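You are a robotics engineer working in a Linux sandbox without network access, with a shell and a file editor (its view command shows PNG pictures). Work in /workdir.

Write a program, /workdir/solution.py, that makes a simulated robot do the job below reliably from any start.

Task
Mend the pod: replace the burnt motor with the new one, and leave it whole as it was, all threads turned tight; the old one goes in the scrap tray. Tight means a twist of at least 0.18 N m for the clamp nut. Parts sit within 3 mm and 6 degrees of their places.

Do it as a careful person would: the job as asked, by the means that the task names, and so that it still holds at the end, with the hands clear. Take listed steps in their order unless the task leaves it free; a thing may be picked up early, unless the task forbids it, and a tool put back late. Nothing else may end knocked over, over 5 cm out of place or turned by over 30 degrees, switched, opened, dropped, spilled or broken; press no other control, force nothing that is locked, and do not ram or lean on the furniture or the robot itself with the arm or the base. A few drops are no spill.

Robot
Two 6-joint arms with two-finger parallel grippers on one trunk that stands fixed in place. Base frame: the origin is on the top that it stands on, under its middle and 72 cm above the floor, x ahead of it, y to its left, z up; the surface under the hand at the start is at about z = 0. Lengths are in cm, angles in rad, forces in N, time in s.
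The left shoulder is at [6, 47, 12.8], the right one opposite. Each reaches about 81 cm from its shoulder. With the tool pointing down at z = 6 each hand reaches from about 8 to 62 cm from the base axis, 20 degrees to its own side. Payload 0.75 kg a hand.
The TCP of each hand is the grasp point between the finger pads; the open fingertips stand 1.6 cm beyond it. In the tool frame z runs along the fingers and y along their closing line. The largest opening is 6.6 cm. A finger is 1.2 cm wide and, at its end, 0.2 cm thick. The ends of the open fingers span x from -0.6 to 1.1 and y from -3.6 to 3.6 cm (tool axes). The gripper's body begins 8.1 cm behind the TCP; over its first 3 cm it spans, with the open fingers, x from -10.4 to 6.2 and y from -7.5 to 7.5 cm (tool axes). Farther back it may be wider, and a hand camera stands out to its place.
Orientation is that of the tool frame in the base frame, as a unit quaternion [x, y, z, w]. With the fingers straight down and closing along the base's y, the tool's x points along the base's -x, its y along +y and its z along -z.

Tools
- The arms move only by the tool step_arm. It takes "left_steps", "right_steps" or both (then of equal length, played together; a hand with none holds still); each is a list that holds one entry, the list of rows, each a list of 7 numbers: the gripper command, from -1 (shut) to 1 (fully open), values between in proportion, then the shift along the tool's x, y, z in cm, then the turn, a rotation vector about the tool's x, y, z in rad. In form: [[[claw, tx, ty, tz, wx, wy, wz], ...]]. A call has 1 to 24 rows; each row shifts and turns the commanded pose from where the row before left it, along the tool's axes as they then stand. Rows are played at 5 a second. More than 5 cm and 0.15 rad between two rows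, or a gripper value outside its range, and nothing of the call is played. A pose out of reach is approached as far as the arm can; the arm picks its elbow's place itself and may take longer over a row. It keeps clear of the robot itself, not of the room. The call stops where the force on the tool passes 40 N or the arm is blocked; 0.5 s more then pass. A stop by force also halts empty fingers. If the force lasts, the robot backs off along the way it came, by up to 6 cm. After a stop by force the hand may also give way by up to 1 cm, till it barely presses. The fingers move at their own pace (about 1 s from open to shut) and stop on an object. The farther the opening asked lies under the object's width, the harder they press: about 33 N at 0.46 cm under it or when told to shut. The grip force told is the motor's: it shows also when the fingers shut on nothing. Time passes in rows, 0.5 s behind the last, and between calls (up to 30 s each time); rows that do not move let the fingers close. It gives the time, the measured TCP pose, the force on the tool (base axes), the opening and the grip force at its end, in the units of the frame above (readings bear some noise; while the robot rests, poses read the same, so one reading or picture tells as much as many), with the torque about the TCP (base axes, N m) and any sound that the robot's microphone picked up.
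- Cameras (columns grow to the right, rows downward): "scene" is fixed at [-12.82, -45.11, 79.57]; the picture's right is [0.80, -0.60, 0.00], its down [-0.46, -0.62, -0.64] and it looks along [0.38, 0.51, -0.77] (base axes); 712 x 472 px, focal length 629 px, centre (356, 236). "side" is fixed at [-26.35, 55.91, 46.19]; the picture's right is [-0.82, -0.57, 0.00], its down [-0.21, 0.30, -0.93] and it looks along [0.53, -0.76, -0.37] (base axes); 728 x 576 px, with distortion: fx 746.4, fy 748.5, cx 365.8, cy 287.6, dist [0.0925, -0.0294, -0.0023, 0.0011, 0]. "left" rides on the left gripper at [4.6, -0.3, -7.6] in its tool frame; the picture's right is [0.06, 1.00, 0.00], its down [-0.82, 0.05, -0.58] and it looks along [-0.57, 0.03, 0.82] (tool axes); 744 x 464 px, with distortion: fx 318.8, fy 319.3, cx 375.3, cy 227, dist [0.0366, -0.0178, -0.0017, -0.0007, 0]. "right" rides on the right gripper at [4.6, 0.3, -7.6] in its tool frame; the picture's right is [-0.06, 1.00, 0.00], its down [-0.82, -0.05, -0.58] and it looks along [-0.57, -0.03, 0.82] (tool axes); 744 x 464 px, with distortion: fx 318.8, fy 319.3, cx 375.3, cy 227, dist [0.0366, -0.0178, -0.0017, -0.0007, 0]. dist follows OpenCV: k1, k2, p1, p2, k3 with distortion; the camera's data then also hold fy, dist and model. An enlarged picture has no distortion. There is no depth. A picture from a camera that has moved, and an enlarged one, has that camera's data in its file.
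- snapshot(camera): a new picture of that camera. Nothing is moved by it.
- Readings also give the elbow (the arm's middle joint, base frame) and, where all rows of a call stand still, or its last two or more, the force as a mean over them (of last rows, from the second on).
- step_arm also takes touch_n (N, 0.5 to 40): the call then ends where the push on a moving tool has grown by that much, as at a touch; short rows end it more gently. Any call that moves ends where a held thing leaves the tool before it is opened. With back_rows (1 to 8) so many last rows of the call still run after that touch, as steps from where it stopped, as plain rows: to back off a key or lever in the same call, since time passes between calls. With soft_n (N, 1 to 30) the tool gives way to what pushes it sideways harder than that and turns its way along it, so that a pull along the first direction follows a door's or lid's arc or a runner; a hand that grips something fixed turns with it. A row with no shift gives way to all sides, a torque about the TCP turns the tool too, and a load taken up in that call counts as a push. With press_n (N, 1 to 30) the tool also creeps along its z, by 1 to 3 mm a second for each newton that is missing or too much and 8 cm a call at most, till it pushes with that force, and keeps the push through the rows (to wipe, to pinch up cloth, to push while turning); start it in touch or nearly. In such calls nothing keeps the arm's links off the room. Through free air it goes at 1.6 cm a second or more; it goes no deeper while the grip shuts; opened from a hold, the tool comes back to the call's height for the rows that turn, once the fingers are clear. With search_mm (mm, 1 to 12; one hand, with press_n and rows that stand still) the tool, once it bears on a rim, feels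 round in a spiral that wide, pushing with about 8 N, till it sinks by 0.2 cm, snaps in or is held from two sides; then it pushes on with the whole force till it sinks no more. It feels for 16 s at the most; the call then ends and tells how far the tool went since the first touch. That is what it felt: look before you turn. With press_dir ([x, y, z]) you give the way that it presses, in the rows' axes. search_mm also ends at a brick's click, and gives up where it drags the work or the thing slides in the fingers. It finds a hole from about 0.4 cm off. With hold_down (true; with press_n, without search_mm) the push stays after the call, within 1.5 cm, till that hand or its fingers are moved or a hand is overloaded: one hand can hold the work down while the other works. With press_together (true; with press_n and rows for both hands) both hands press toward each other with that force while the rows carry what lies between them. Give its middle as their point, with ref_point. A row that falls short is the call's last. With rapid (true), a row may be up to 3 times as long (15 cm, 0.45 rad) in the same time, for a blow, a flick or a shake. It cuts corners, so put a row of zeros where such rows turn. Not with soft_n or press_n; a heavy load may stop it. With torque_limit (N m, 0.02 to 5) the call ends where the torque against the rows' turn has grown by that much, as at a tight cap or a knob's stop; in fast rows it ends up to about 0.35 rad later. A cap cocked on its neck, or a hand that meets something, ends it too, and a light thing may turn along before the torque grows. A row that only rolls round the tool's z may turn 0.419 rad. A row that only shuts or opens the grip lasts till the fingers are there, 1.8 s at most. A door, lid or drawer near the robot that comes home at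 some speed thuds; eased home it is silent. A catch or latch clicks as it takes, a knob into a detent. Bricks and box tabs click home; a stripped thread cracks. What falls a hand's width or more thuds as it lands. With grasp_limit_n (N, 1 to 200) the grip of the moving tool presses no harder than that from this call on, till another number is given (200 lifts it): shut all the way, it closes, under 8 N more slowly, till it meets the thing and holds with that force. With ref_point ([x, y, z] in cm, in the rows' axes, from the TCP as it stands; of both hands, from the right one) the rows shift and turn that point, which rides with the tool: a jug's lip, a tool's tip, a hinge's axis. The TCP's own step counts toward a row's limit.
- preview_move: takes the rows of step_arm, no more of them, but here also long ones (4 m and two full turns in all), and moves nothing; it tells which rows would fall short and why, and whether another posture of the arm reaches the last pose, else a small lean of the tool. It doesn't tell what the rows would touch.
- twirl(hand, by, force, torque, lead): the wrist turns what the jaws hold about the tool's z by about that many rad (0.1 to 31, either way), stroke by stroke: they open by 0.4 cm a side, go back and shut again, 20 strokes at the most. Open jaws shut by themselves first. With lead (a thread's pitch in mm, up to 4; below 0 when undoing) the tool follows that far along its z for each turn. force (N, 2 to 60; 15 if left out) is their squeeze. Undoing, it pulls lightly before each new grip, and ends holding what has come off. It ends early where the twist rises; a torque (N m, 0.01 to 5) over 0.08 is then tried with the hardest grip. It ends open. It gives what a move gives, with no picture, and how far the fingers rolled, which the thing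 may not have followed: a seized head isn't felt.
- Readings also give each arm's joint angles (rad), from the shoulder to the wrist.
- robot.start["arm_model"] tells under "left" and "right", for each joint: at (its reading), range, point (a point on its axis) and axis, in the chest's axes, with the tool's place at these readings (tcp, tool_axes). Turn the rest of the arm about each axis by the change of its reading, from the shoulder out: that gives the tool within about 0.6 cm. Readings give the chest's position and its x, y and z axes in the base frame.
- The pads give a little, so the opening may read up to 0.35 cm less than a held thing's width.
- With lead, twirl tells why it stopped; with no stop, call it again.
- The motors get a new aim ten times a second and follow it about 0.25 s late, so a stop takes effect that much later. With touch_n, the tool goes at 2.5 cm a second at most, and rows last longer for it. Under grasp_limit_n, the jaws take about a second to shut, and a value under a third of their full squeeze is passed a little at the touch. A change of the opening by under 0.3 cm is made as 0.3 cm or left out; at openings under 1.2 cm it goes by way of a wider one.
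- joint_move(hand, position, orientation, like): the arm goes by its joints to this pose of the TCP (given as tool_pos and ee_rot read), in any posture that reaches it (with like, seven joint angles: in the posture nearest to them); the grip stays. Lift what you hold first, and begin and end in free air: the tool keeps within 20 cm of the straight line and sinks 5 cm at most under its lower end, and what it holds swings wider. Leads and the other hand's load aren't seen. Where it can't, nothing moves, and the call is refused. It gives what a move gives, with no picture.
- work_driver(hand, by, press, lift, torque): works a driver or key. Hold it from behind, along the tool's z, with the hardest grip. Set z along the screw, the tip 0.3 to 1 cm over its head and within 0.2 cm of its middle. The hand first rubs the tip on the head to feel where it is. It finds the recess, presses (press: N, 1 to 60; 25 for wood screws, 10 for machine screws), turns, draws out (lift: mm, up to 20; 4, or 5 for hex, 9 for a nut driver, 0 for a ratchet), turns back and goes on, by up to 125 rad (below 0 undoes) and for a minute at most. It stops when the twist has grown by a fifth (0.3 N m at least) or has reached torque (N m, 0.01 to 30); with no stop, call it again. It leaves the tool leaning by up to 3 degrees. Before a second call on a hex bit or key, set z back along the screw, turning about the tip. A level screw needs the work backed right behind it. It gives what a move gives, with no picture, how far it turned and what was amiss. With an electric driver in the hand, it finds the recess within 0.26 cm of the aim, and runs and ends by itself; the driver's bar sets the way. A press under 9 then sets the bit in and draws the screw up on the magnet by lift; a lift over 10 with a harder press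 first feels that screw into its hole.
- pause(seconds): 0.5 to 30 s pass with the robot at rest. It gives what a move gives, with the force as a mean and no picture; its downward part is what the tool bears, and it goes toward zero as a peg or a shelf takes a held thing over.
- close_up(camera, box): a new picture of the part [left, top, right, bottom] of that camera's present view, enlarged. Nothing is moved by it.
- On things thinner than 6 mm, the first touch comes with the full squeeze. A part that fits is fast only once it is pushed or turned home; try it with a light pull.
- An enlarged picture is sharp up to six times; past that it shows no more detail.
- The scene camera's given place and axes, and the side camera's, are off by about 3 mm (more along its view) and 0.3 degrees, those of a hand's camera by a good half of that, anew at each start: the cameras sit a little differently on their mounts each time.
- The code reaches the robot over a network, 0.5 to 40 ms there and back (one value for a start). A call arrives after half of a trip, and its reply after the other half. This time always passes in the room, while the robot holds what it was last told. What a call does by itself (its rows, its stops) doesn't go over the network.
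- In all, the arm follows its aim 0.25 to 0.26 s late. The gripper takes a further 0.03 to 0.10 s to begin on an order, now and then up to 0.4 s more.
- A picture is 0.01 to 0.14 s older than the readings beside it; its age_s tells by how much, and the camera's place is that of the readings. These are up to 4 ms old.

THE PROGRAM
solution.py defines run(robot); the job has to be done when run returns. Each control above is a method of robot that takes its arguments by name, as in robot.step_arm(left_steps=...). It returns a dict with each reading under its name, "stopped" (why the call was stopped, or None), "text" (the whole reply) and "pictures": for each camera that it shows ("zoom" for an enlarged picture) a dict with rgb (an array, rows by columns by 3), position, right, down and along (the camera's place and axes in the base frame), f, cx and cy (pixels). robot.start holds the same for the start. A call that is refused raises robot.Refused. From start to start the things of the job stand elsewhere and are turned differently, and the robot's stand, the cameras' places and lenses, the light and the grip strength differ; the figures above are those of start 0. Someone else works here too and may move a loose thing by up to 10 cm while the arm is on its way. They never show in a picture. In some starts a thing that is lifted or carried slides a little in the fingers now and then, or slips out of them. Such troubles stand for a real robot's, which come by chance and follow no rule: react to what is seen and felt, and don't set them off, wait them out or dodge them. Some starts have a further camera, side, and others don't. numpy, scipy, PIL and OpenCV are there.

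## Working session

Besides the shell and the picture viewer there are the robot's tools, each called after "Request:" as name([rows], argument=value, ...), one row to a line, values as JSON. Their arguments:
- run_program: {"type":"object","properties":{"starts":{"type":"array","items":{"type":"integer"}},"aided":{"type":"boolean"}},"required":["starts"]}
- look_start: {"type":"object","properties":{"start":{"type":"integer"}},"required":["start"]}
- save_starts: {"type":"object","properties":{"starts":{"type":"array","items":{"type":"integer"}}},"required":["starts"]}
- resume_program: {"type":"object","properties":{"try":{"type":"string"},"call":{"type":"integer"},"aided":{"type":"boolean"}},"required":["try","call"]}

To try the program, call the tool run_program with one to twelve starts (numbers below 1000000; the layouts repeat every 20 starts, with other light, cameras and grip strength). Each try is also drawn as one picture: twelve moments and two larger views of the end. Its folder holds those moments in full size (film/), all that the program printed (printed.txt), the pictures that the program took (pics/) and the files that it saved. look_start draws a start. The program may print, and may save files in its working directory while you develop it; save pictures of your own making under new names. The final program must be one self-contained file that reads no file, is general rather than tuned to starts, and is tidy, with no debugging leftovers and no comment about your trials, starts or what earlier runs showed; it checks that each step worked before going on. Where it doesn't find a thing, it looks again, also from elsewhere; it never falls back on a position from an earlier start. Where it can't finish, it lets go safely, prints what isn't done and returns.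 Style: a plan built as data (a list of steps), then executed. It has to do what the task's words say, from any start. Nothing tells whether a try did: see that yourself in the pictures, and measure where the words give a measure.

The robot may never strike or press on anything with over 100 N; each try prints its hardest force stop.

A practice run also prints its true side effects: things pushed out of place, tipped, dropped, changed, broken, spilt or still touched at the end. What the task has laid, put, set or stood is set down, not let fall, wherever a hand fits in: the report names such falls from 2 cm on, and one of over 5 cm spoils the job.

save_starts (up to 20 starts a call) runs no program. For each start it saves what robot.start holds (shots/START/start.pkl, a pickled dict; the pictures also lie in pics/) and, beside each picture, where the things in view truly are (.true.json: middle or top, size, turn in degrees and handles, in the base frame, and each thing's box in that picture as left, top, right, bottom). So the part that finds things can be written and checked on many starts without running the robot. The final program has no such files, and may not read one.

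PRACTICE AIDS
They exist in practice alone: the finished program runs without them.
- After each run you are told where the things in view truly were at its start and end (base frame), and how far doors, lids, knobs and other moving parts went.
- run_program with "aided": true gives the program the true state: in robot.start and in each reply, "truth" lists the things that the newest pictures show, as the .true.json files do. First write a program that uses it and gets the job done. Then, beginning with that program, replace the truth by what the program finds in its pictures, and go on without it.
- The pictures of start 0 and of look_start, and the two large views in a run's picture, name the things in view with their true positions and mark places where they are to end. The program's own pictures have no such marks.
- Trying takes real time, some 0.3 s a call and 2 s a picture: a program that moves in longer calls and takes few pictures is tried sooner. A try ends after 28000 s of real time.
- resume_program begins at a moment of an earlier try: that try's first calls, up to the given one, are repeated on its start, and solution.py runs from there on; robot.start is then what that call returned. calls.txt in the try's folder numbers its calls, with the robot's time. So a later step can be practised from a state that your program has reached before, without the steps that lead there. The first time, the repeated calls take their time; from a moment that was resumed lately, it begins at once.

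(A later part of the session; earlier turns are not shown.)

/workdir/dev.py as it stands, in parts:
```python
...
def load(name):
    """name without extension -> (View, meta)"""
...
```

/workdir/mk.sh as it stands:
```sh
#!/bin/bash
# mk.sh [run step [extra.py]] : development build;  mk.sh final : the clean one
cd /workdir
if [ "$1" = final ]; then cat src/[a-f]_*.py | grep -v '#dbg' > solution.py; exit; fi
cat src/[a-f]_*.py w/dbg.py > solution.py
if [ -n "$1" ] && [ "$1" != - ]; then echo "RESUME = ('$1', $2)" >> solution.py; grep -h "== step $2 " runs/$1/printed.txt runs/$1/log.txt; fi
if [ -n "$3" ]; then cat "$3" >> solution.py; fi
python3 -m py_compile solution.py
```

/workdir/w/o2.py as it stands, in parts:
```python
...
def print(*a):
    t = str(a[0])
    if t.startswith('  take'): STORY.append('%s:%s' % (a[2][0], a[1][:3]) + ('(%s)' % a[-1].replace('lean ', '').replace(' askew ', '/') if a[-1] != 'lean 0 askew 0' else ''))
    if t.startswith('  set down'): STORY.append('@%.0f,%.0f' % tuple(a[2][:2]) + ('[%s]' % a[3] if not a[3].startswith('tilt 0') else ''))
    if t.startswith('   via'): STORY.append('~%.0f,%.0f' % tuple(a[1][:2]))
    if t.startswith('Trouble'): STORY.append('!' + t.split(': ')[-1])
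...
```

View /workdir/runs/033_start300/film.png

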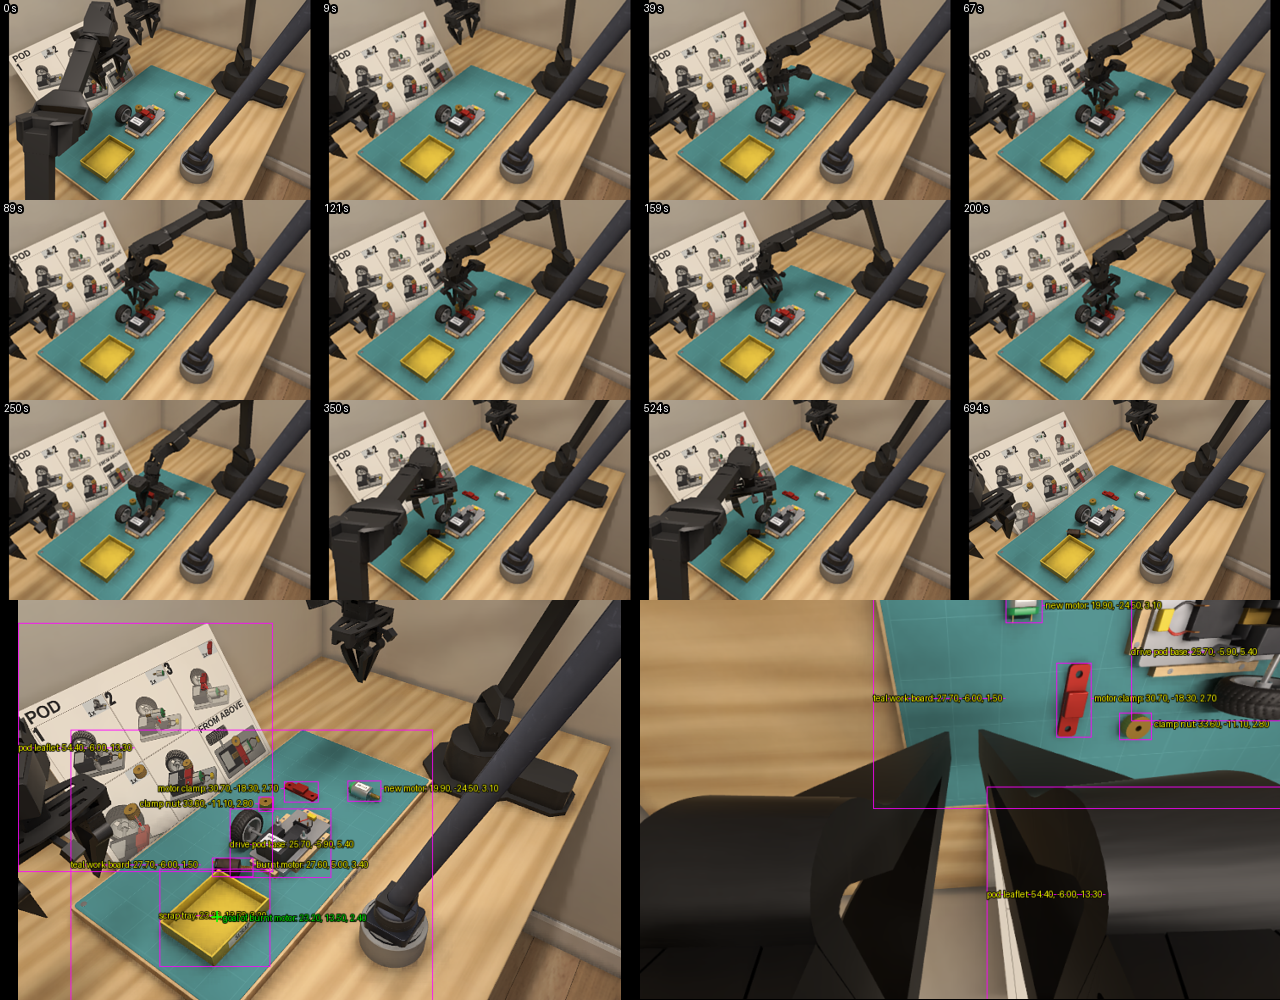

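View /workdir/runs/033_start317/film.png

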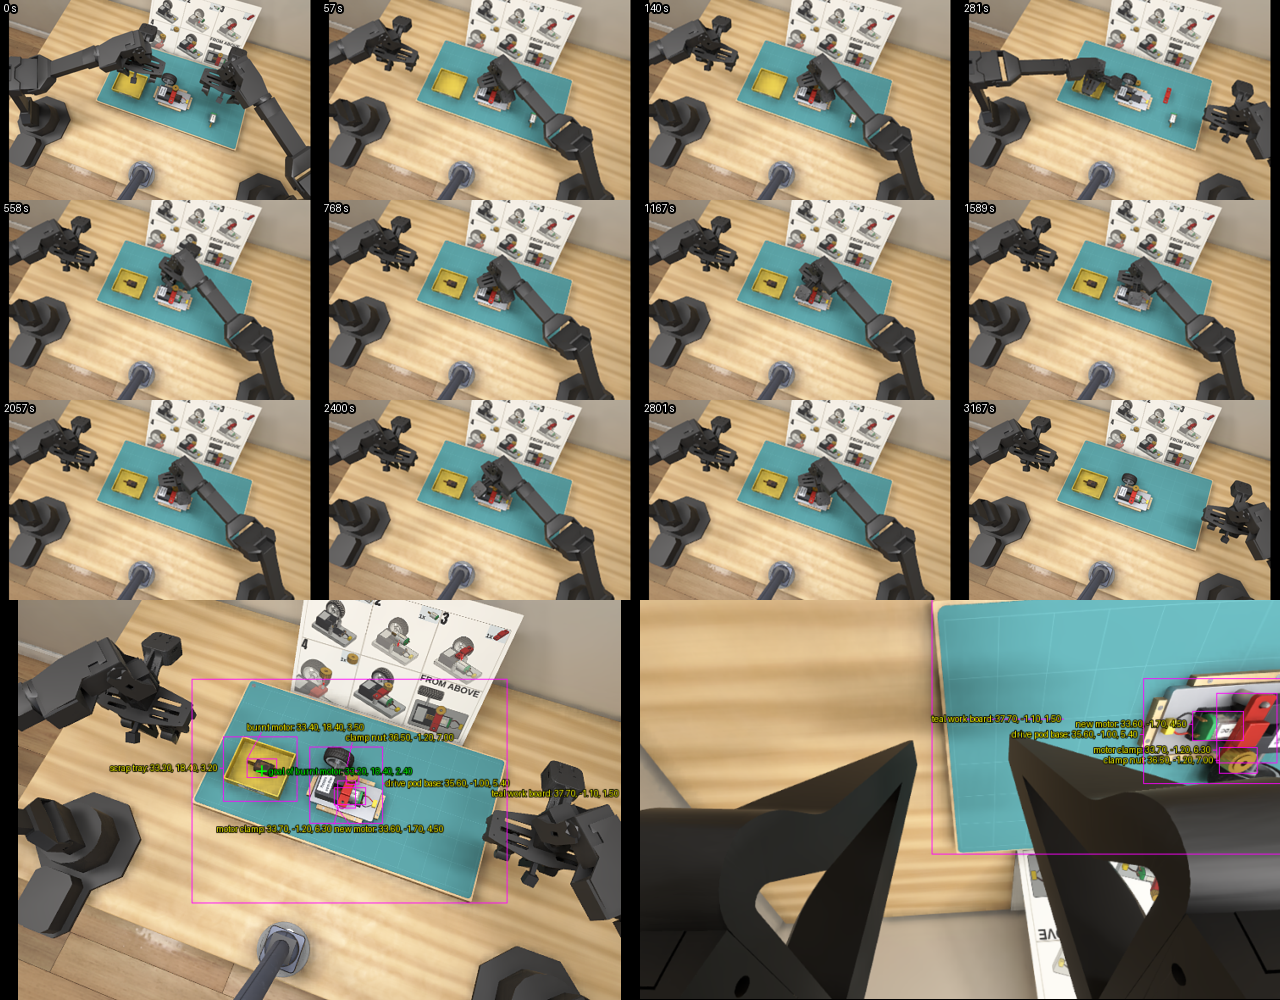

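```bash
cd /workdir; ls runs/033_start317 runs/033_start300; ls runs/033_start300/pics | tail -20; head -c 1500 runs/033_start317/calls.txt; cat w/show.py; cat w/dbg.py
```

```text
runs/033_start300:
calls.txt
film
film.png
pics
printed.txt
solution.py

runs/033_start317:
calls.txt
film
film.png
pics
printed.txt
solution.py
332_zoom.json
332_zoom.png
333_zoom.json
333_zoom.png
336_left.json
336_left.png
340_left.json
340_left.png
341_zoom.json
341_zoom.png
346_left.json
346_left.png
349_left.json
349_left.png
350_zoom.json
350_zoom.png
351_zoom.json
351_zoom.png
355_left.json
355_left.png
1 0.1 s snapshot
2 0.9 s snapshot
3 1.3 s snapshot
4 1.4 s close_up
5 1.8 s close_up
6 2.3 s close_up
7 2.8 s close_up
8 3.3 s close_up
9 3.8 s close_up
10 4.3 s close_up
11 7.9 s step_arm
12 11.0 s step_arm
13 11.0 s snapshot
14 11.2 s snapshot
15 11.3 s snapshot
16 13.4 s step_arm
17 14.8 s step_arm
18 14.8 s snapshot
19 16.4 s step_arm
20 17.5 s step_arm
21 18.4 s step_arm
22 19.6 s step_arm
23 20.5 s step_arm
24 21.4 s step_arm
25 22.3 s step_arm
26 24.8 s step_arm
27 24.9 s snapshot
28 27.3 s step_arm
29 28.4 s step_arm
30 29.3 s step_arm
31 30.2 s step_arm
32 31.1 s step_arm
33 32.2 s step_arm
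34 36.8 s step_arm
35 37.9 s step_arm
36 39.2 s step_arm
37 40.3 s step_arm
38 41.0 s step_arm
39 42.0 s step_arm
40 43.1 s step_arm
41 44.2 s step_arm
42 48.7 s step_arm
43 48.8 s snapshot
44 49.9 s step_arm
45 50.9 s step_arm
46 51.8 s step_arm
47 52.9 s step_arm
48 57.4 s step_arm
49 58.9 s step_arm
50 60.0 s step_arm
51 61.0 s step_arm
52 65.5 s step_arm
53 65.5 s snapshot
54 66.8 s step_arm
55 68.0 s step_arm
56 72.5 s step_arm
57 73.6 s step_arm
58 74.9 s step_arm
59 75.8 s step_arm
60 80.4 s step_arm
61 80.4 s snapshot
62 82.1 s step_arm
63 83.5 s step_arm
64 84.4 s step_arm
65 85.5 s step_arm
66 86.4 s step_arm
67 87.3 s step_arm
68 88.5 s step_arm
69 89.4 s step_arm
70 90.3 s step_arm
71 91.6 s step_arm
72 96.1 s step_arm
73 97.2 s step_arm
74 101.8 s step_arm
75 101.8 s snapshot
76 103.4 s step_arm
77 108.0 s step_arm
78 109.1 s step_arm
79 113.8 s step_arm
80 113.8 s snexec(open('/workdir/dev.py').read())
import sys
run=sys.argv[1]; ims=[]
for n in sys.argv[2:]:
    v,d=load('runs/%s/p%04d'%(run,int(n))); b=Bench()
    if 'pose' not in d: ims.append(v.raw[:,:,::-1].copy()); continue
    b.places=dict(d['places'])
    if 'part' in d: b.places[d['part'][0]]=d['part'][1]
    bodies=[(g,inv(d['pose'])@w) for g,w in b.bodies()]+[(fingers(d['opening']),inv(d['mount']))]
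    im=draw(v,bodies,1.25); cv2.putText(im,n,(10,30),0,1,(0,255,255),2); ims.append(im)
tile(ims,2 if len(ims)>1 else 1)

# ---- development logging
import pickle as _pickle, time as _time, os as _os
np.set_printoptions(precision=2, suppress=True, linewidth=250)
import builtins as _b
_out = open('log.txt', 'w')
def print(*a):
    _b.print(*a, file=_out, flush=True)
    if not str(a[0]).startswith((' ', '==')): _b.print(*a)
class Spy:
    def __init__(self, robot):
        self._r = robot; self.Refused = robot.Refused; self.n = 0; self.pic = None; self.start = robot.start; self.state = None
        self.truth = {}; self.note(robot.start); self.last = robot.start
        self.log = open('calls.log', 'w'); self.t0 = _time.time()
    def note(self, r):
        for t in r.get('truth') or []:
            if 'centre' in t: self.truth[t['name']] = t
    def true(self, name):
        key = {'nut': 'clamp nut', 'clamp': 'motor clamp', 'tray': 'scrap tray'}.get(name, name)
        t, p = self.truth.get(key), self.truth.get('teal work board')
        if not t or not p: return ''
        return 'true %s yaw %s tilt %s' % (np.round(np.array(t['centre']) - p['centre'] + (4, 0, -0.5), 1), t['yaw'] + 90, t['tilt'])
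    def __getattr__(self, name):
        f = getattr(self._r, name)
        def call(**kw):
            r = f(**kw); self.n += 1
            short = {k: (v if not k.endswith('_steps') else '%d rows g%.2f sum %s' % (len(v[0]), v[0][-1][0], np.round(np.sum(v[0], 0)[1:], 3))) for k, v in kw.items()}
            side = kw.get('hand') or ('left' if 'left_steps' in kw else 'right')
            line = '%d %s %s' % (self.n, name, short)
            if 'time_s' in r:
                self.last = r
                extra = [l for l in r['text'].split('\n') if not l.startswith(('left_', 'right_', 'chest', 'time_s', 'left joints', 'right joints'))]
                line += '\n      t%.1f p%s F%s T%s w%s g%s q%s stop=%s %s' % (r['time_s'], r[side + '_tool_pos'], r[side + '_contact_force'], r[side + '_wrist_torque'], r[side + '_grip_width'], r[side + '_grip_force'], r[side + '_joint angles'], r['stopped'], extra)
                extra = [l for l in extra if 'changed by as much' not in l and 'stops so far' not in l and 'head pan' not in l]
                if extra: print('  [%d %s] %s' % (self.n, name, extra))
            if r.get('pictures'):
                self.pic = self.n
                for c, p in r['pictures'].items():
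                    cv2.imwrite('p%04d.png' % self.n, p['rgb'][:, :, ::-1])
                    _pickle.dump(dict(pic={k: v for k, v in p.items() if k != 'rgb'}, cam=kw.get('camera'), truth=r.get('truth')), open('p%04d.pkl' % self.n, 'wb'))
            self.note(r)
            self.log.write(line + '\n'); self.log.flush()
            return r
        return call
    def keep(self, **data):
        name = 'p%04d.pkl' % self.pic
        d = _pickle.load(open(name, 'rb')); d.update(data); _pickle.dump(d, open(name, 'wb'))
    def checkpoint(self, job, number, title):
        print('== step %d %s (call %d, %.0f s, real %.0f s)' % (number, title, self.n, self.last.get('time_s', 0), _time.time() - self.t0))
```

```bash
cd /workdir && python3 - <<'E'
import cv2,numpy as np,glob
fs=sorted(glob.glob('runs/033_start300/pics/*_left.png'))
print([f.split('/')[-1] for f in fs])
ims=[cv2.imread(f) for f in fs[-4:]]
cv2.imwrite('w/t.png',np.vstack([np.hstack(ims[:2]),np.hstack(ims[2:])]))
E
./mk.sh
```

```text
['000_left.png', '253_left.png', '254_left.png', '257_left.png', '261_left.png', '267_left.png', '272_left.png', '276_left.png', '281_left.png', '285_left.png', '291_left.png', '296_left.png', '302_left.png', '307_left.png', '313_left.png', '318_left.png', '322_left.png', '326_left.png', '330_left.png', '336_left.png', '340_left.png', '346_left.png', '349_left.png', '355_left.png']
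```

View /workdir/w/t.png

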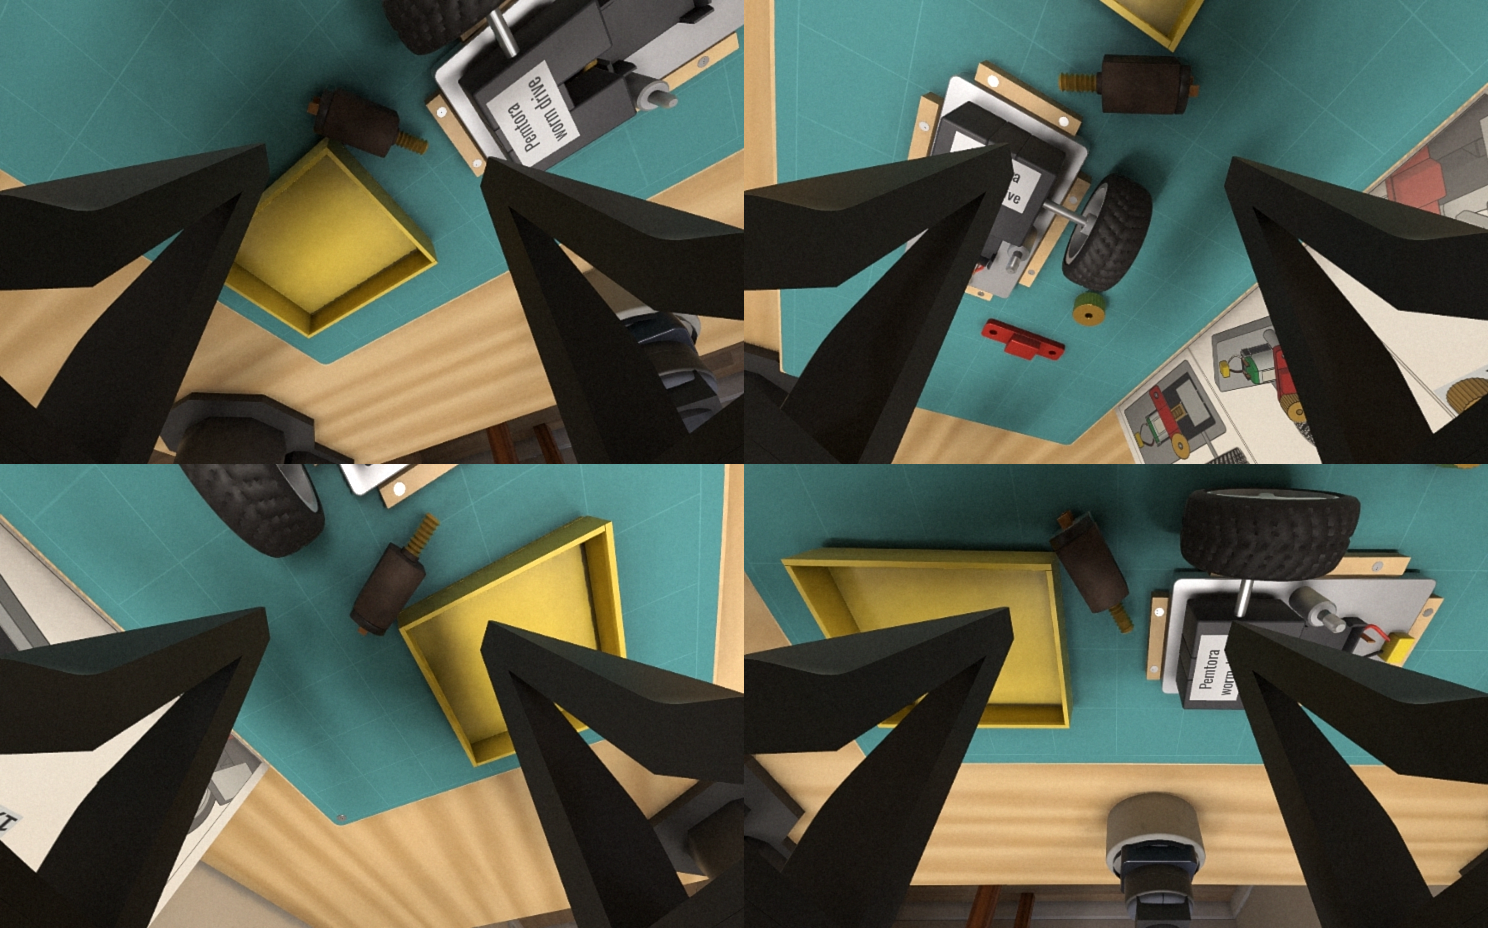

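Request:
run_program(starts=[300,317,311], aided=true)

```text
start 300: the program ran to its end; ended at 703 s after 562 calls; force stops 0; side effects: none; picture: runs/034_start300/film.png
truly, at the start (base frame, cm): new motor middle [19.9, -24.5, 3.1], turned 0.0 degrees; motor clamp middle [23.7, -6.0, 6.3], turned -90.0 degrees; clamp nut middle [26.5, -6.0, 6.9], turned -90.0 degrees; burnt motor middle [23.7, -6.6, 4.5], turned -90.0 degrees; scrap tray top [23.2, 13.5, 2.4], turned -90.0 degrees; drive pod base middle [25.7, -5.9, 5.4], turned -90.0 degrees; scrap tray middle [23.2, 13.5, 3.2], turned -90.0 degrees; teal work board middle [27.7, -6.0, 1.5], turned -90.0 degrees; pod leaflet middle [54.4, -6.0, 13.3], turned -90.0 degrees
truly, at the end (base frame, cm): new motor middle [23.7, -6.6, 4.5], turned -90.0 degrees; motor clamp middle [23.8, -6.0, 6.3], turned -90.0 degrees; clamp nut middle [26.5, -6.0, 6.9], turned -140.0 degrees; burnt motor middle [23.3, 13.6, 3.5], turned -89.0 degrees; scrap tray top [23.2, 13.5, 2.4], turned -90.0 degrees; scrap tray middle [23.2, 13.5, 3.2], turned -90.0 degrees; drive pod base middle [25.7, -5.9, 5.4], turned -91.0 degrees; teal work board middle [27.7, -6.0, 1.5], turned -90.0 degrees; pod leaflet middle [54.4, -6.0, 13.3], turned -90.0 degrees
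Done.

start 317: the program ran to its end; ended at 869 s after 701 calls; force stops 0; side effects: none; picture: runs/034_start317/film.png
truly, at the start (base frame, cm): new motor middle [29.9, -19.5, 3.1], turned 0.0 degrees; motor clamp middle [33.7, -1.0, 6.3], turned -90.0 degrees; clamp nut middle [36.5, -1.0, 6.9], turned -90.0 degrees; burnt motor middle [33.7, -1.6, 4.5], turned -90.0 degrees; scrap tray top [33.2, 18.5, 2.4], turned -90.0 degrees; drive pod base middle [35.7, -0.9, 5.4], turned -90.0 degrees; scrap tray middle [33.2, 18.5, 3.2], turned -90.0 degrees; teal work board middle [37.7, -1.0, 1.5], turned -90.0 degrees; pod leaflet middle [64.4, -1.0, 13.3], turned -90.0 degrees
truly, at the end (base frame, cm): new motor middle [33.7, -1.5, 4.5], turned -91.0 degrees; motor clamp middle [33.8, -1.0, 6.3], turned -91.0 degrees; clamp nut middle [36.5, -1.0, 6.9], turned -123.0 degrees; burnt motor middle [33.3, 18.4, 3.5], turned -92.0 degrees; scrap tray top [33.2, 18.5, 2.4], turned -90.0 degrees; scrap tray middle [33.2, 18.5, 3.2], turned -90.0 degrees; drive pod base middle [35.7, -0.8, 5.4], turned -91.0 degrees; teal work board middle [37.7, -1.0, 1.5], turned -90.0 degrees
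Trouble: screw the clamp nut on: the nut left the fingers
Done.

start 311: the program ran to its end; ended at 748 s after 604 calls; force stops 0; side effects: none; picture: runs/034_start311/film.png
truly, at the start (base frame, cm): new motor middle [24.9, -19.5, 3.1], turned 0.0 degrees; motor clamp middle [28.7, -1.0, 6.3], turned -90.0 degrees; clamp nut middle [31.5, -1.0, 6.9], turned -90.0 degrees; burnt motor middle [28.7, -1.6, 4.5], turned -90.0 degrees; scrap tray top [28.2, 18.5, 2.4], turned -90.0 degrees; drive pod base middle [30.7, -0.9, 5.4], turned -90.0 degrees; scrap tray middle [28.2, 18.5, 3.2], turned -90.0 degrees; teal work board middle [32.7, -1.0, 1.5], turned -90.0 degrees; pod leaflet middle [59.4, -1.0, 13.3], turned -90.0 degrees
truly, at the end (base frame, cm): new motor middle [28.7, -1.6, 4.5], turned -90.0 degrees; motor clamp middle [28.6, -1.1, 6.3], turned -91.0 degrees; clamp nut middle [31.5, -1.0, 6.9], turned -141.0 degrees; burnt motor middle [28.2, 18.5, 3.5], turned -90.0 degrees; scrap tray top [28.2, 18.5, 2.4], turned -90.0 degrees; scrap tray middle [28.2, 18.5, 3.2], turned -90.0 degrees; drive pod base middle [30.7, -0.9, 5.4], turned -91.0 degrees; teal work board middle [32.7, -1.0, 1.5], turned -90.0 degrees
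Done.
```

```bash
cd /workdir && ls runs/033_start317/pics | grep png | tr '\n' ' ' | head -c 3000; echo; grep -n "snapshot\|close_up" runs/033_start317/calls.txt | awk -F: '{print $2}' | awk '{printf "%s@%s ", $1,$2}' | head -c 3000; echo; cat runs/033_start317/pics/$(ls runs/033_start317/pics | grep json | tail -1); cat dev.py
```

```text
000_left.png 000_right.png 000_scene.png 000_side.png 001_scene.png 002_scene.png 003_scene.png 004_zoom.png 005_zoom.png 006_zoom.png 007_zoom.png 008_zoom.png 009_zoom.png 010_zoom.png 014_right.png 015_right.png 016_right.png 020_right.png 031_right.png 051_right.png 063_right.png 073_right.png 090_right.png 097_right.png 1013_right.png 1034_right.png 104_right.png 1057_right.png 1081_right.png 1106_right.png 1137_right.png 1167_right.png 118_right.png 1194_right.png 1215_right.png 1235_right.png 1261_right.png 1286_right.png 1298_right.png 1308_right.png 131_right.png 1328_right.png 132_zoom.png 1354_right.png 135_right.png 1381_right.png 139_right.png 1405_right.png 1425_right.png 1448_right.png 1472_right.png 1495_right.png 1515_right.png 1538_right.png 1563_right.png 1583_right.png 1594_right.png 1604_right.png 160_right.png 1636_right.png 1657_right.png 1684_right.png 1709_right.png 171_right.png 1730_right.png 1750_right.png 1771_right.png 1799_right.png 181_left.png 182_left.png 1830_right.png 1855_right.png 185_left.png 1874_right.png 1893_right.png 1902_right.png 1908_right.png 1928_right.png 1954_right.png 195_left.png 1983_right.png 2012_right.png 2041_right.png 2071_right.png 2092_right.png 2116_right.png 2140_right.png 2160_right.png 2181_right.png 2209_right.png 2218_right.png 2222_right.png 2244_right.png 225_left.png 2266_right.png 227_left.png 2290_right.png 2311_right.png 2333_right.png 2354_right.png 2376_right.png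 238_left.png 2396_right.png 2424_right.png 2458_right.png 2483_right.png 2500_right.png 2507_right.png 2514_right.png 252_right.png 2534_right.png 254_right.png 2566_right.png 2589_right.png 2613_right.png 2642_right.png 2669_right.png 2693_right.png 2723_right.png 2743_right.png 2764_right.png 2784_right.png 2803_right.png 2815_right.png 2823_right.png 282_right.png 2845_right.png 2875_right.png 2902_right.png 2924_right.png 2944_right.png 294_right.png 2974_right.png 298_right.png 3001_right.png 3030_right.png 3050_right.png 3079_right.png 308_right.png 310_right.png 3110_right.png 3129_right.png 323_right.png 328_right.png 349_right.png 352_right.png 360_right.png 373_right.png 375_right.png 382_right.png 387_right.png 388_zoom.png 391_right.png 392_zoom.png 396_right.png 400_right.png 404_right.png 430_right.png 434_right.png 438_right.png 452_right.png 454_right.png 464_right.png 467_right.png 468_zoom.png 473_right.png 476_right.png 484_right.png 501_right.png 505_right.png 518_right.png 525_right.png 541_right.png 567_right.png 590_right.png 610_right.png 623_right.png 636_right.png 650_right.png 679_right.png 712_right.png 739_right.png 766_right.png 796_right.png 818_right.png 840_right.png 861_right.png 896_right.png 923_right.png 944_right.png 962_right.png 973_right.png 982_right.png 
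1@0.1 2@0.9 3@1.3 4@1.4 5@1.8 6@2.3 7@2.8 8@3.3 9@3.8 10@4.3 13@11.0 14@11.2 15@11.3 18@14.8 27@24.9 43@48.8 53@65.5 61@80.4 75@101.8 80@113.8 85@126.0 97@145.9 108@162.7 109@163.1 112@167.3 115@169.8 134@192.4 144@201.7 153@217.9 154@218.9 157@222.5 166@232.8 193@267.0 195@268.6 206@278.9 218@299.3 220@301.4 246@329.3 258@340.7 262@345.0 271@352.7 273@354.2 285@370.3 290@374.7 310@397.3 313@400.4 321@408.4 333@419.2 335@420.6 342@431.2 346@442.0 347@442.3 350@448.1 351@448.4 355@458.1 358@474.3 362@482.6 387@511.8 391@515.1 395@519.2 408@531.3 410@532.6 420@546.1 423@551.9 424@552.2 428@561.9 431@576.6 438@588.5 455@608.0 459@612.3 471@627.1 478@635.0 493@663.3 518@703.3 540@737.0 559@768.5 572@794.8 584@820.4 598@842.6 626@869.4 658@899.6 685@925.9 711@949.8 741@977.1 763@997.3 784@1015.9 805@1035.7 839@1067.8 866@1094.0 886@1112.0 904@1126.6 915@1138.3 924@1148.3 954@1176.4 975@1195.7 998@1216.7 1021@1237.7 1046@1260.2 1077@1290.6 1106@1319.0 1133@1342.7 1153@1361.6 1173@1380.2 1199@1406.6 1224@1427.8 1235@1439.3 1245@1450.4 1265@1469.3 1291@1494.9 1317@1519.7 1341@1542.5 1361@1560.3 1384@1581.6 1407@1602.8 1430@1624.3 1450@1643.2 1473@1664.1 1497@1687.1 1517@1705.6 1528@1717.0 1538@1728.9 1570@1760.8 1590@1779.1 1617@1803.4 1642@1826.5 1663@1845.1 1682@1862.9 1703@1882.0 1731@1907.0 1762@1937.9 1786@1961.7 1805@1979.0 1824@1994.7 1833@2004.5 1839@2011.8 1859@2029.4 1885@2054.6 1913@2080.9 1942@2106.8 1971@2132.8 2001@2160.2 2021@2178.4 2045@2201.0 2069@2224.0 2089@2242.4 2110@2262.1 2137@2286.4 2146@2296.1 2150@2301.6 2172@2322.0 2194@2341.7 2218@2364.4 2239@2383.8 2260@2403.5 2281@2422.8 2303@2444.0 2323@2462.0 2351@2489.2 2385@2523.0 2409@2546.6 2426@2561.2 2433@2569.1 2440@2577.8 2460@2596.5 2492@2627.6 2515@2649.3 2538@2671.4 2567@2698.8 2594@2727.3 2618@2750.1 2648@2779.2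 2668@2797.5 2688@2816.2 2708@2833.6 2727@2849.9 2739@2862.1 2747@2871.9 2769@2892.3 2799@2920.7 2826@2945.8 2847@2965.6 2867@2983.8 2897@3011.7 2924@3037.4 2953@3064.8 2973@3083.7 3001@3108.8 3032@3138.3 3051@3154.4 
{"position": [40.41, 1.37, 17.19], "right": [0.4625, -0.8866, 0.0074], "down": [-0.7372, -0.3799, 0.5587], "along": [-0.4926, -0.2639, -0.8293], "f": 318.8, "cx": 375.3, "cy": 227.0, "fy": 319.3, "dist": [0.0366, -0.0178, -0.0017, -0.0007, 0], "model": "radial", "age_s": 0.023}import glob, pickle, json, os
for _f in sorted(glob.glob('/workdir/src/[a-e]_*.py')):
    exec(compile(open(_f).read(), _f, 'exec'))
np.set_printoptions(precision=3, suppress=True, linewidth=170)
def load(name):
    """name without extension -> (View, meta)"""
    rgb = cv2.imread(name + '.png')[:, :, ::-1].copy()
    if os.path.exists(name + '.pkl'):
        d = pickle.load(open(name + '.pkl', 'rb')); pic = dict(d['pic'])
    else:
        d = {}; pic = json.load(open(name + '.json'))
    pic['rgb'] = rgb
    v = View(pic, d.get('cam')); v.raw = rgb
    return v, d
def tool_of(r, h):
    return pose(r[h + '_tool_pos'], Rotation.from_quat(r[h + '_ee_rot']).as_rotvec())
def draw(view, bodies, scale=1, img=None, unit=1.0, only=None):
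    im = cv2.resize(view.raw[:, :, ::-1], None, fx=scale, fy=scale, interpolation=cv2.INTER_CUBIC) if img is None else img
    for i, (s, w) in enumerate(bodies):
        if only is not None and i not in only: continue
        o = Outline(view, s, w, bodies[:i] + bodies[i + 1:], 4.0 * unit)
        if not len(o.points): continue
        px = view.pixels(place(w, o.points))
        off, c = o.edges(view, px, round(3 * unit))
        for p, ok in zip(px, (np.abs(off) < 1.5 * unit) & (c > 0.2)):
            cv2.circle(im, tuple(np.round(((p + 0.5) * scale - 0.5) * 8).astype(int).tolist()), 8, (0, 255, 0) if ok else (255, 0, 255), -1, cv2.LINE_AA, 3)
    return im
def tile(ims, cols, name='w/t.png', scale=1.0):
    h = max(i.shape[0] for i in ims); w = max(i.shape[1] for i in ims)
    ims = [cv2.copyMakeBorder(i, 0, h - i.shape[0], 0, w - i.shape[1], 0) for i in ims]
    while len(ims) % cols: ims.append(ims[0] * 0)
    im = np.vstack([np.hstack(ims[r:r + cols]) for r in range(0, len(ims), cols)])
    cv2.imwrite('/workdir/' + name, cv2.resize(im, None, fx=scale, fy=scale, interpolation=cv2.INTER_AREA) if scale != 1 else im)
def wire(view, bodies, scale=1, img=None, col=(0, 255, 255)):
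    im = cv2.resize(view.raw[:, :, ::-1], None, fx=scale, fy=scale, interpolation=cv2.INTER_CUBIC) if img is None else img
    for solids, w in bodies:
        for s in solids:
            P = place(w, s.points)
            if P[:, 2].min() < 1: continue
            px = (view.pixels(P) + 0.5) * scale - 0.5
            cv2.polylines(im, [np.round(cv2.convexHull(px.astype(np.float32)) * 8).astype(np.int32)], True, col, 1, cv2.LINE_AA, 3)
    return im
```

```bash
cd /workdir && cat > w/pics.py <<'E'
import cv2,numpy as np,sys,glob,json
run=sys.argv[1]; ims=[]
for n in sys.argv[2:]:
    f=glob.glob('runs/%s/pics/%s_*.png'%(run,n.zfill(3)))[0]
    im=cv2.imread(f); d=json.load(open(f[:-3]+'json'))
    im=im[20:300,200:560] if 'zoom' not in f else cv2.resize(im,(360,280))
    im=cv2.resize(im,None,fx=1.1,fy=1.1,interpolation=cv2.INTER_CUBIC)
    cv2.putText(im,'%s %s'%(n,d['position']),(4,18),0,0.5,(0,255,255),1); ims.append(im)
while len(ims)%4: ims.append(ims[0]*0)
cv2.imwrite('w/t.png',np.vstack([np.hstack(ims[i:i+4]) for i in range(0,len(ims),4)]))
E
python3 w/pics.py 033_start317 454 464 467 473 476 484 501 505 518 525 541 567 590 610 623 636
```

```text
(no output)
```

View /workdir/w/t.png

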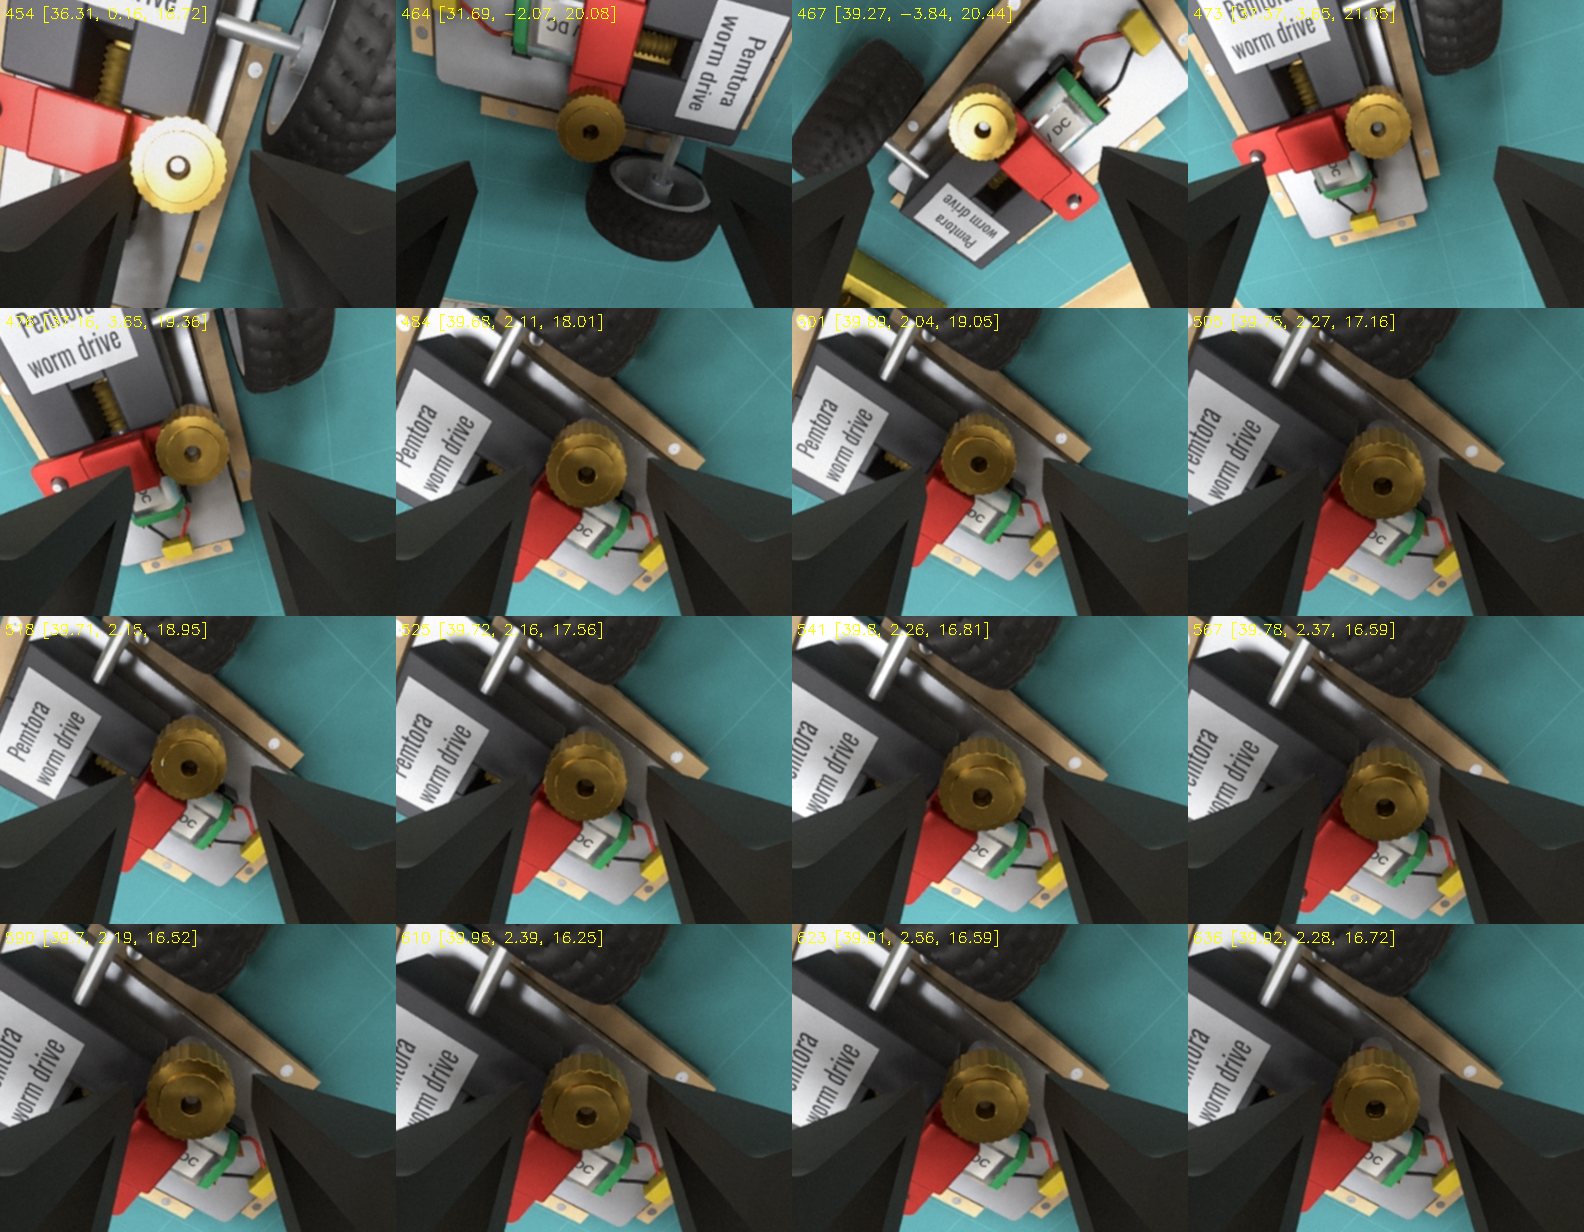

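```bash
cd /workdir && python3 w/pics.py 033_start317 650 679 712 739 766 796 818 840 861 896 923 944 962 973 982 1013
```

```text
(no output)
```

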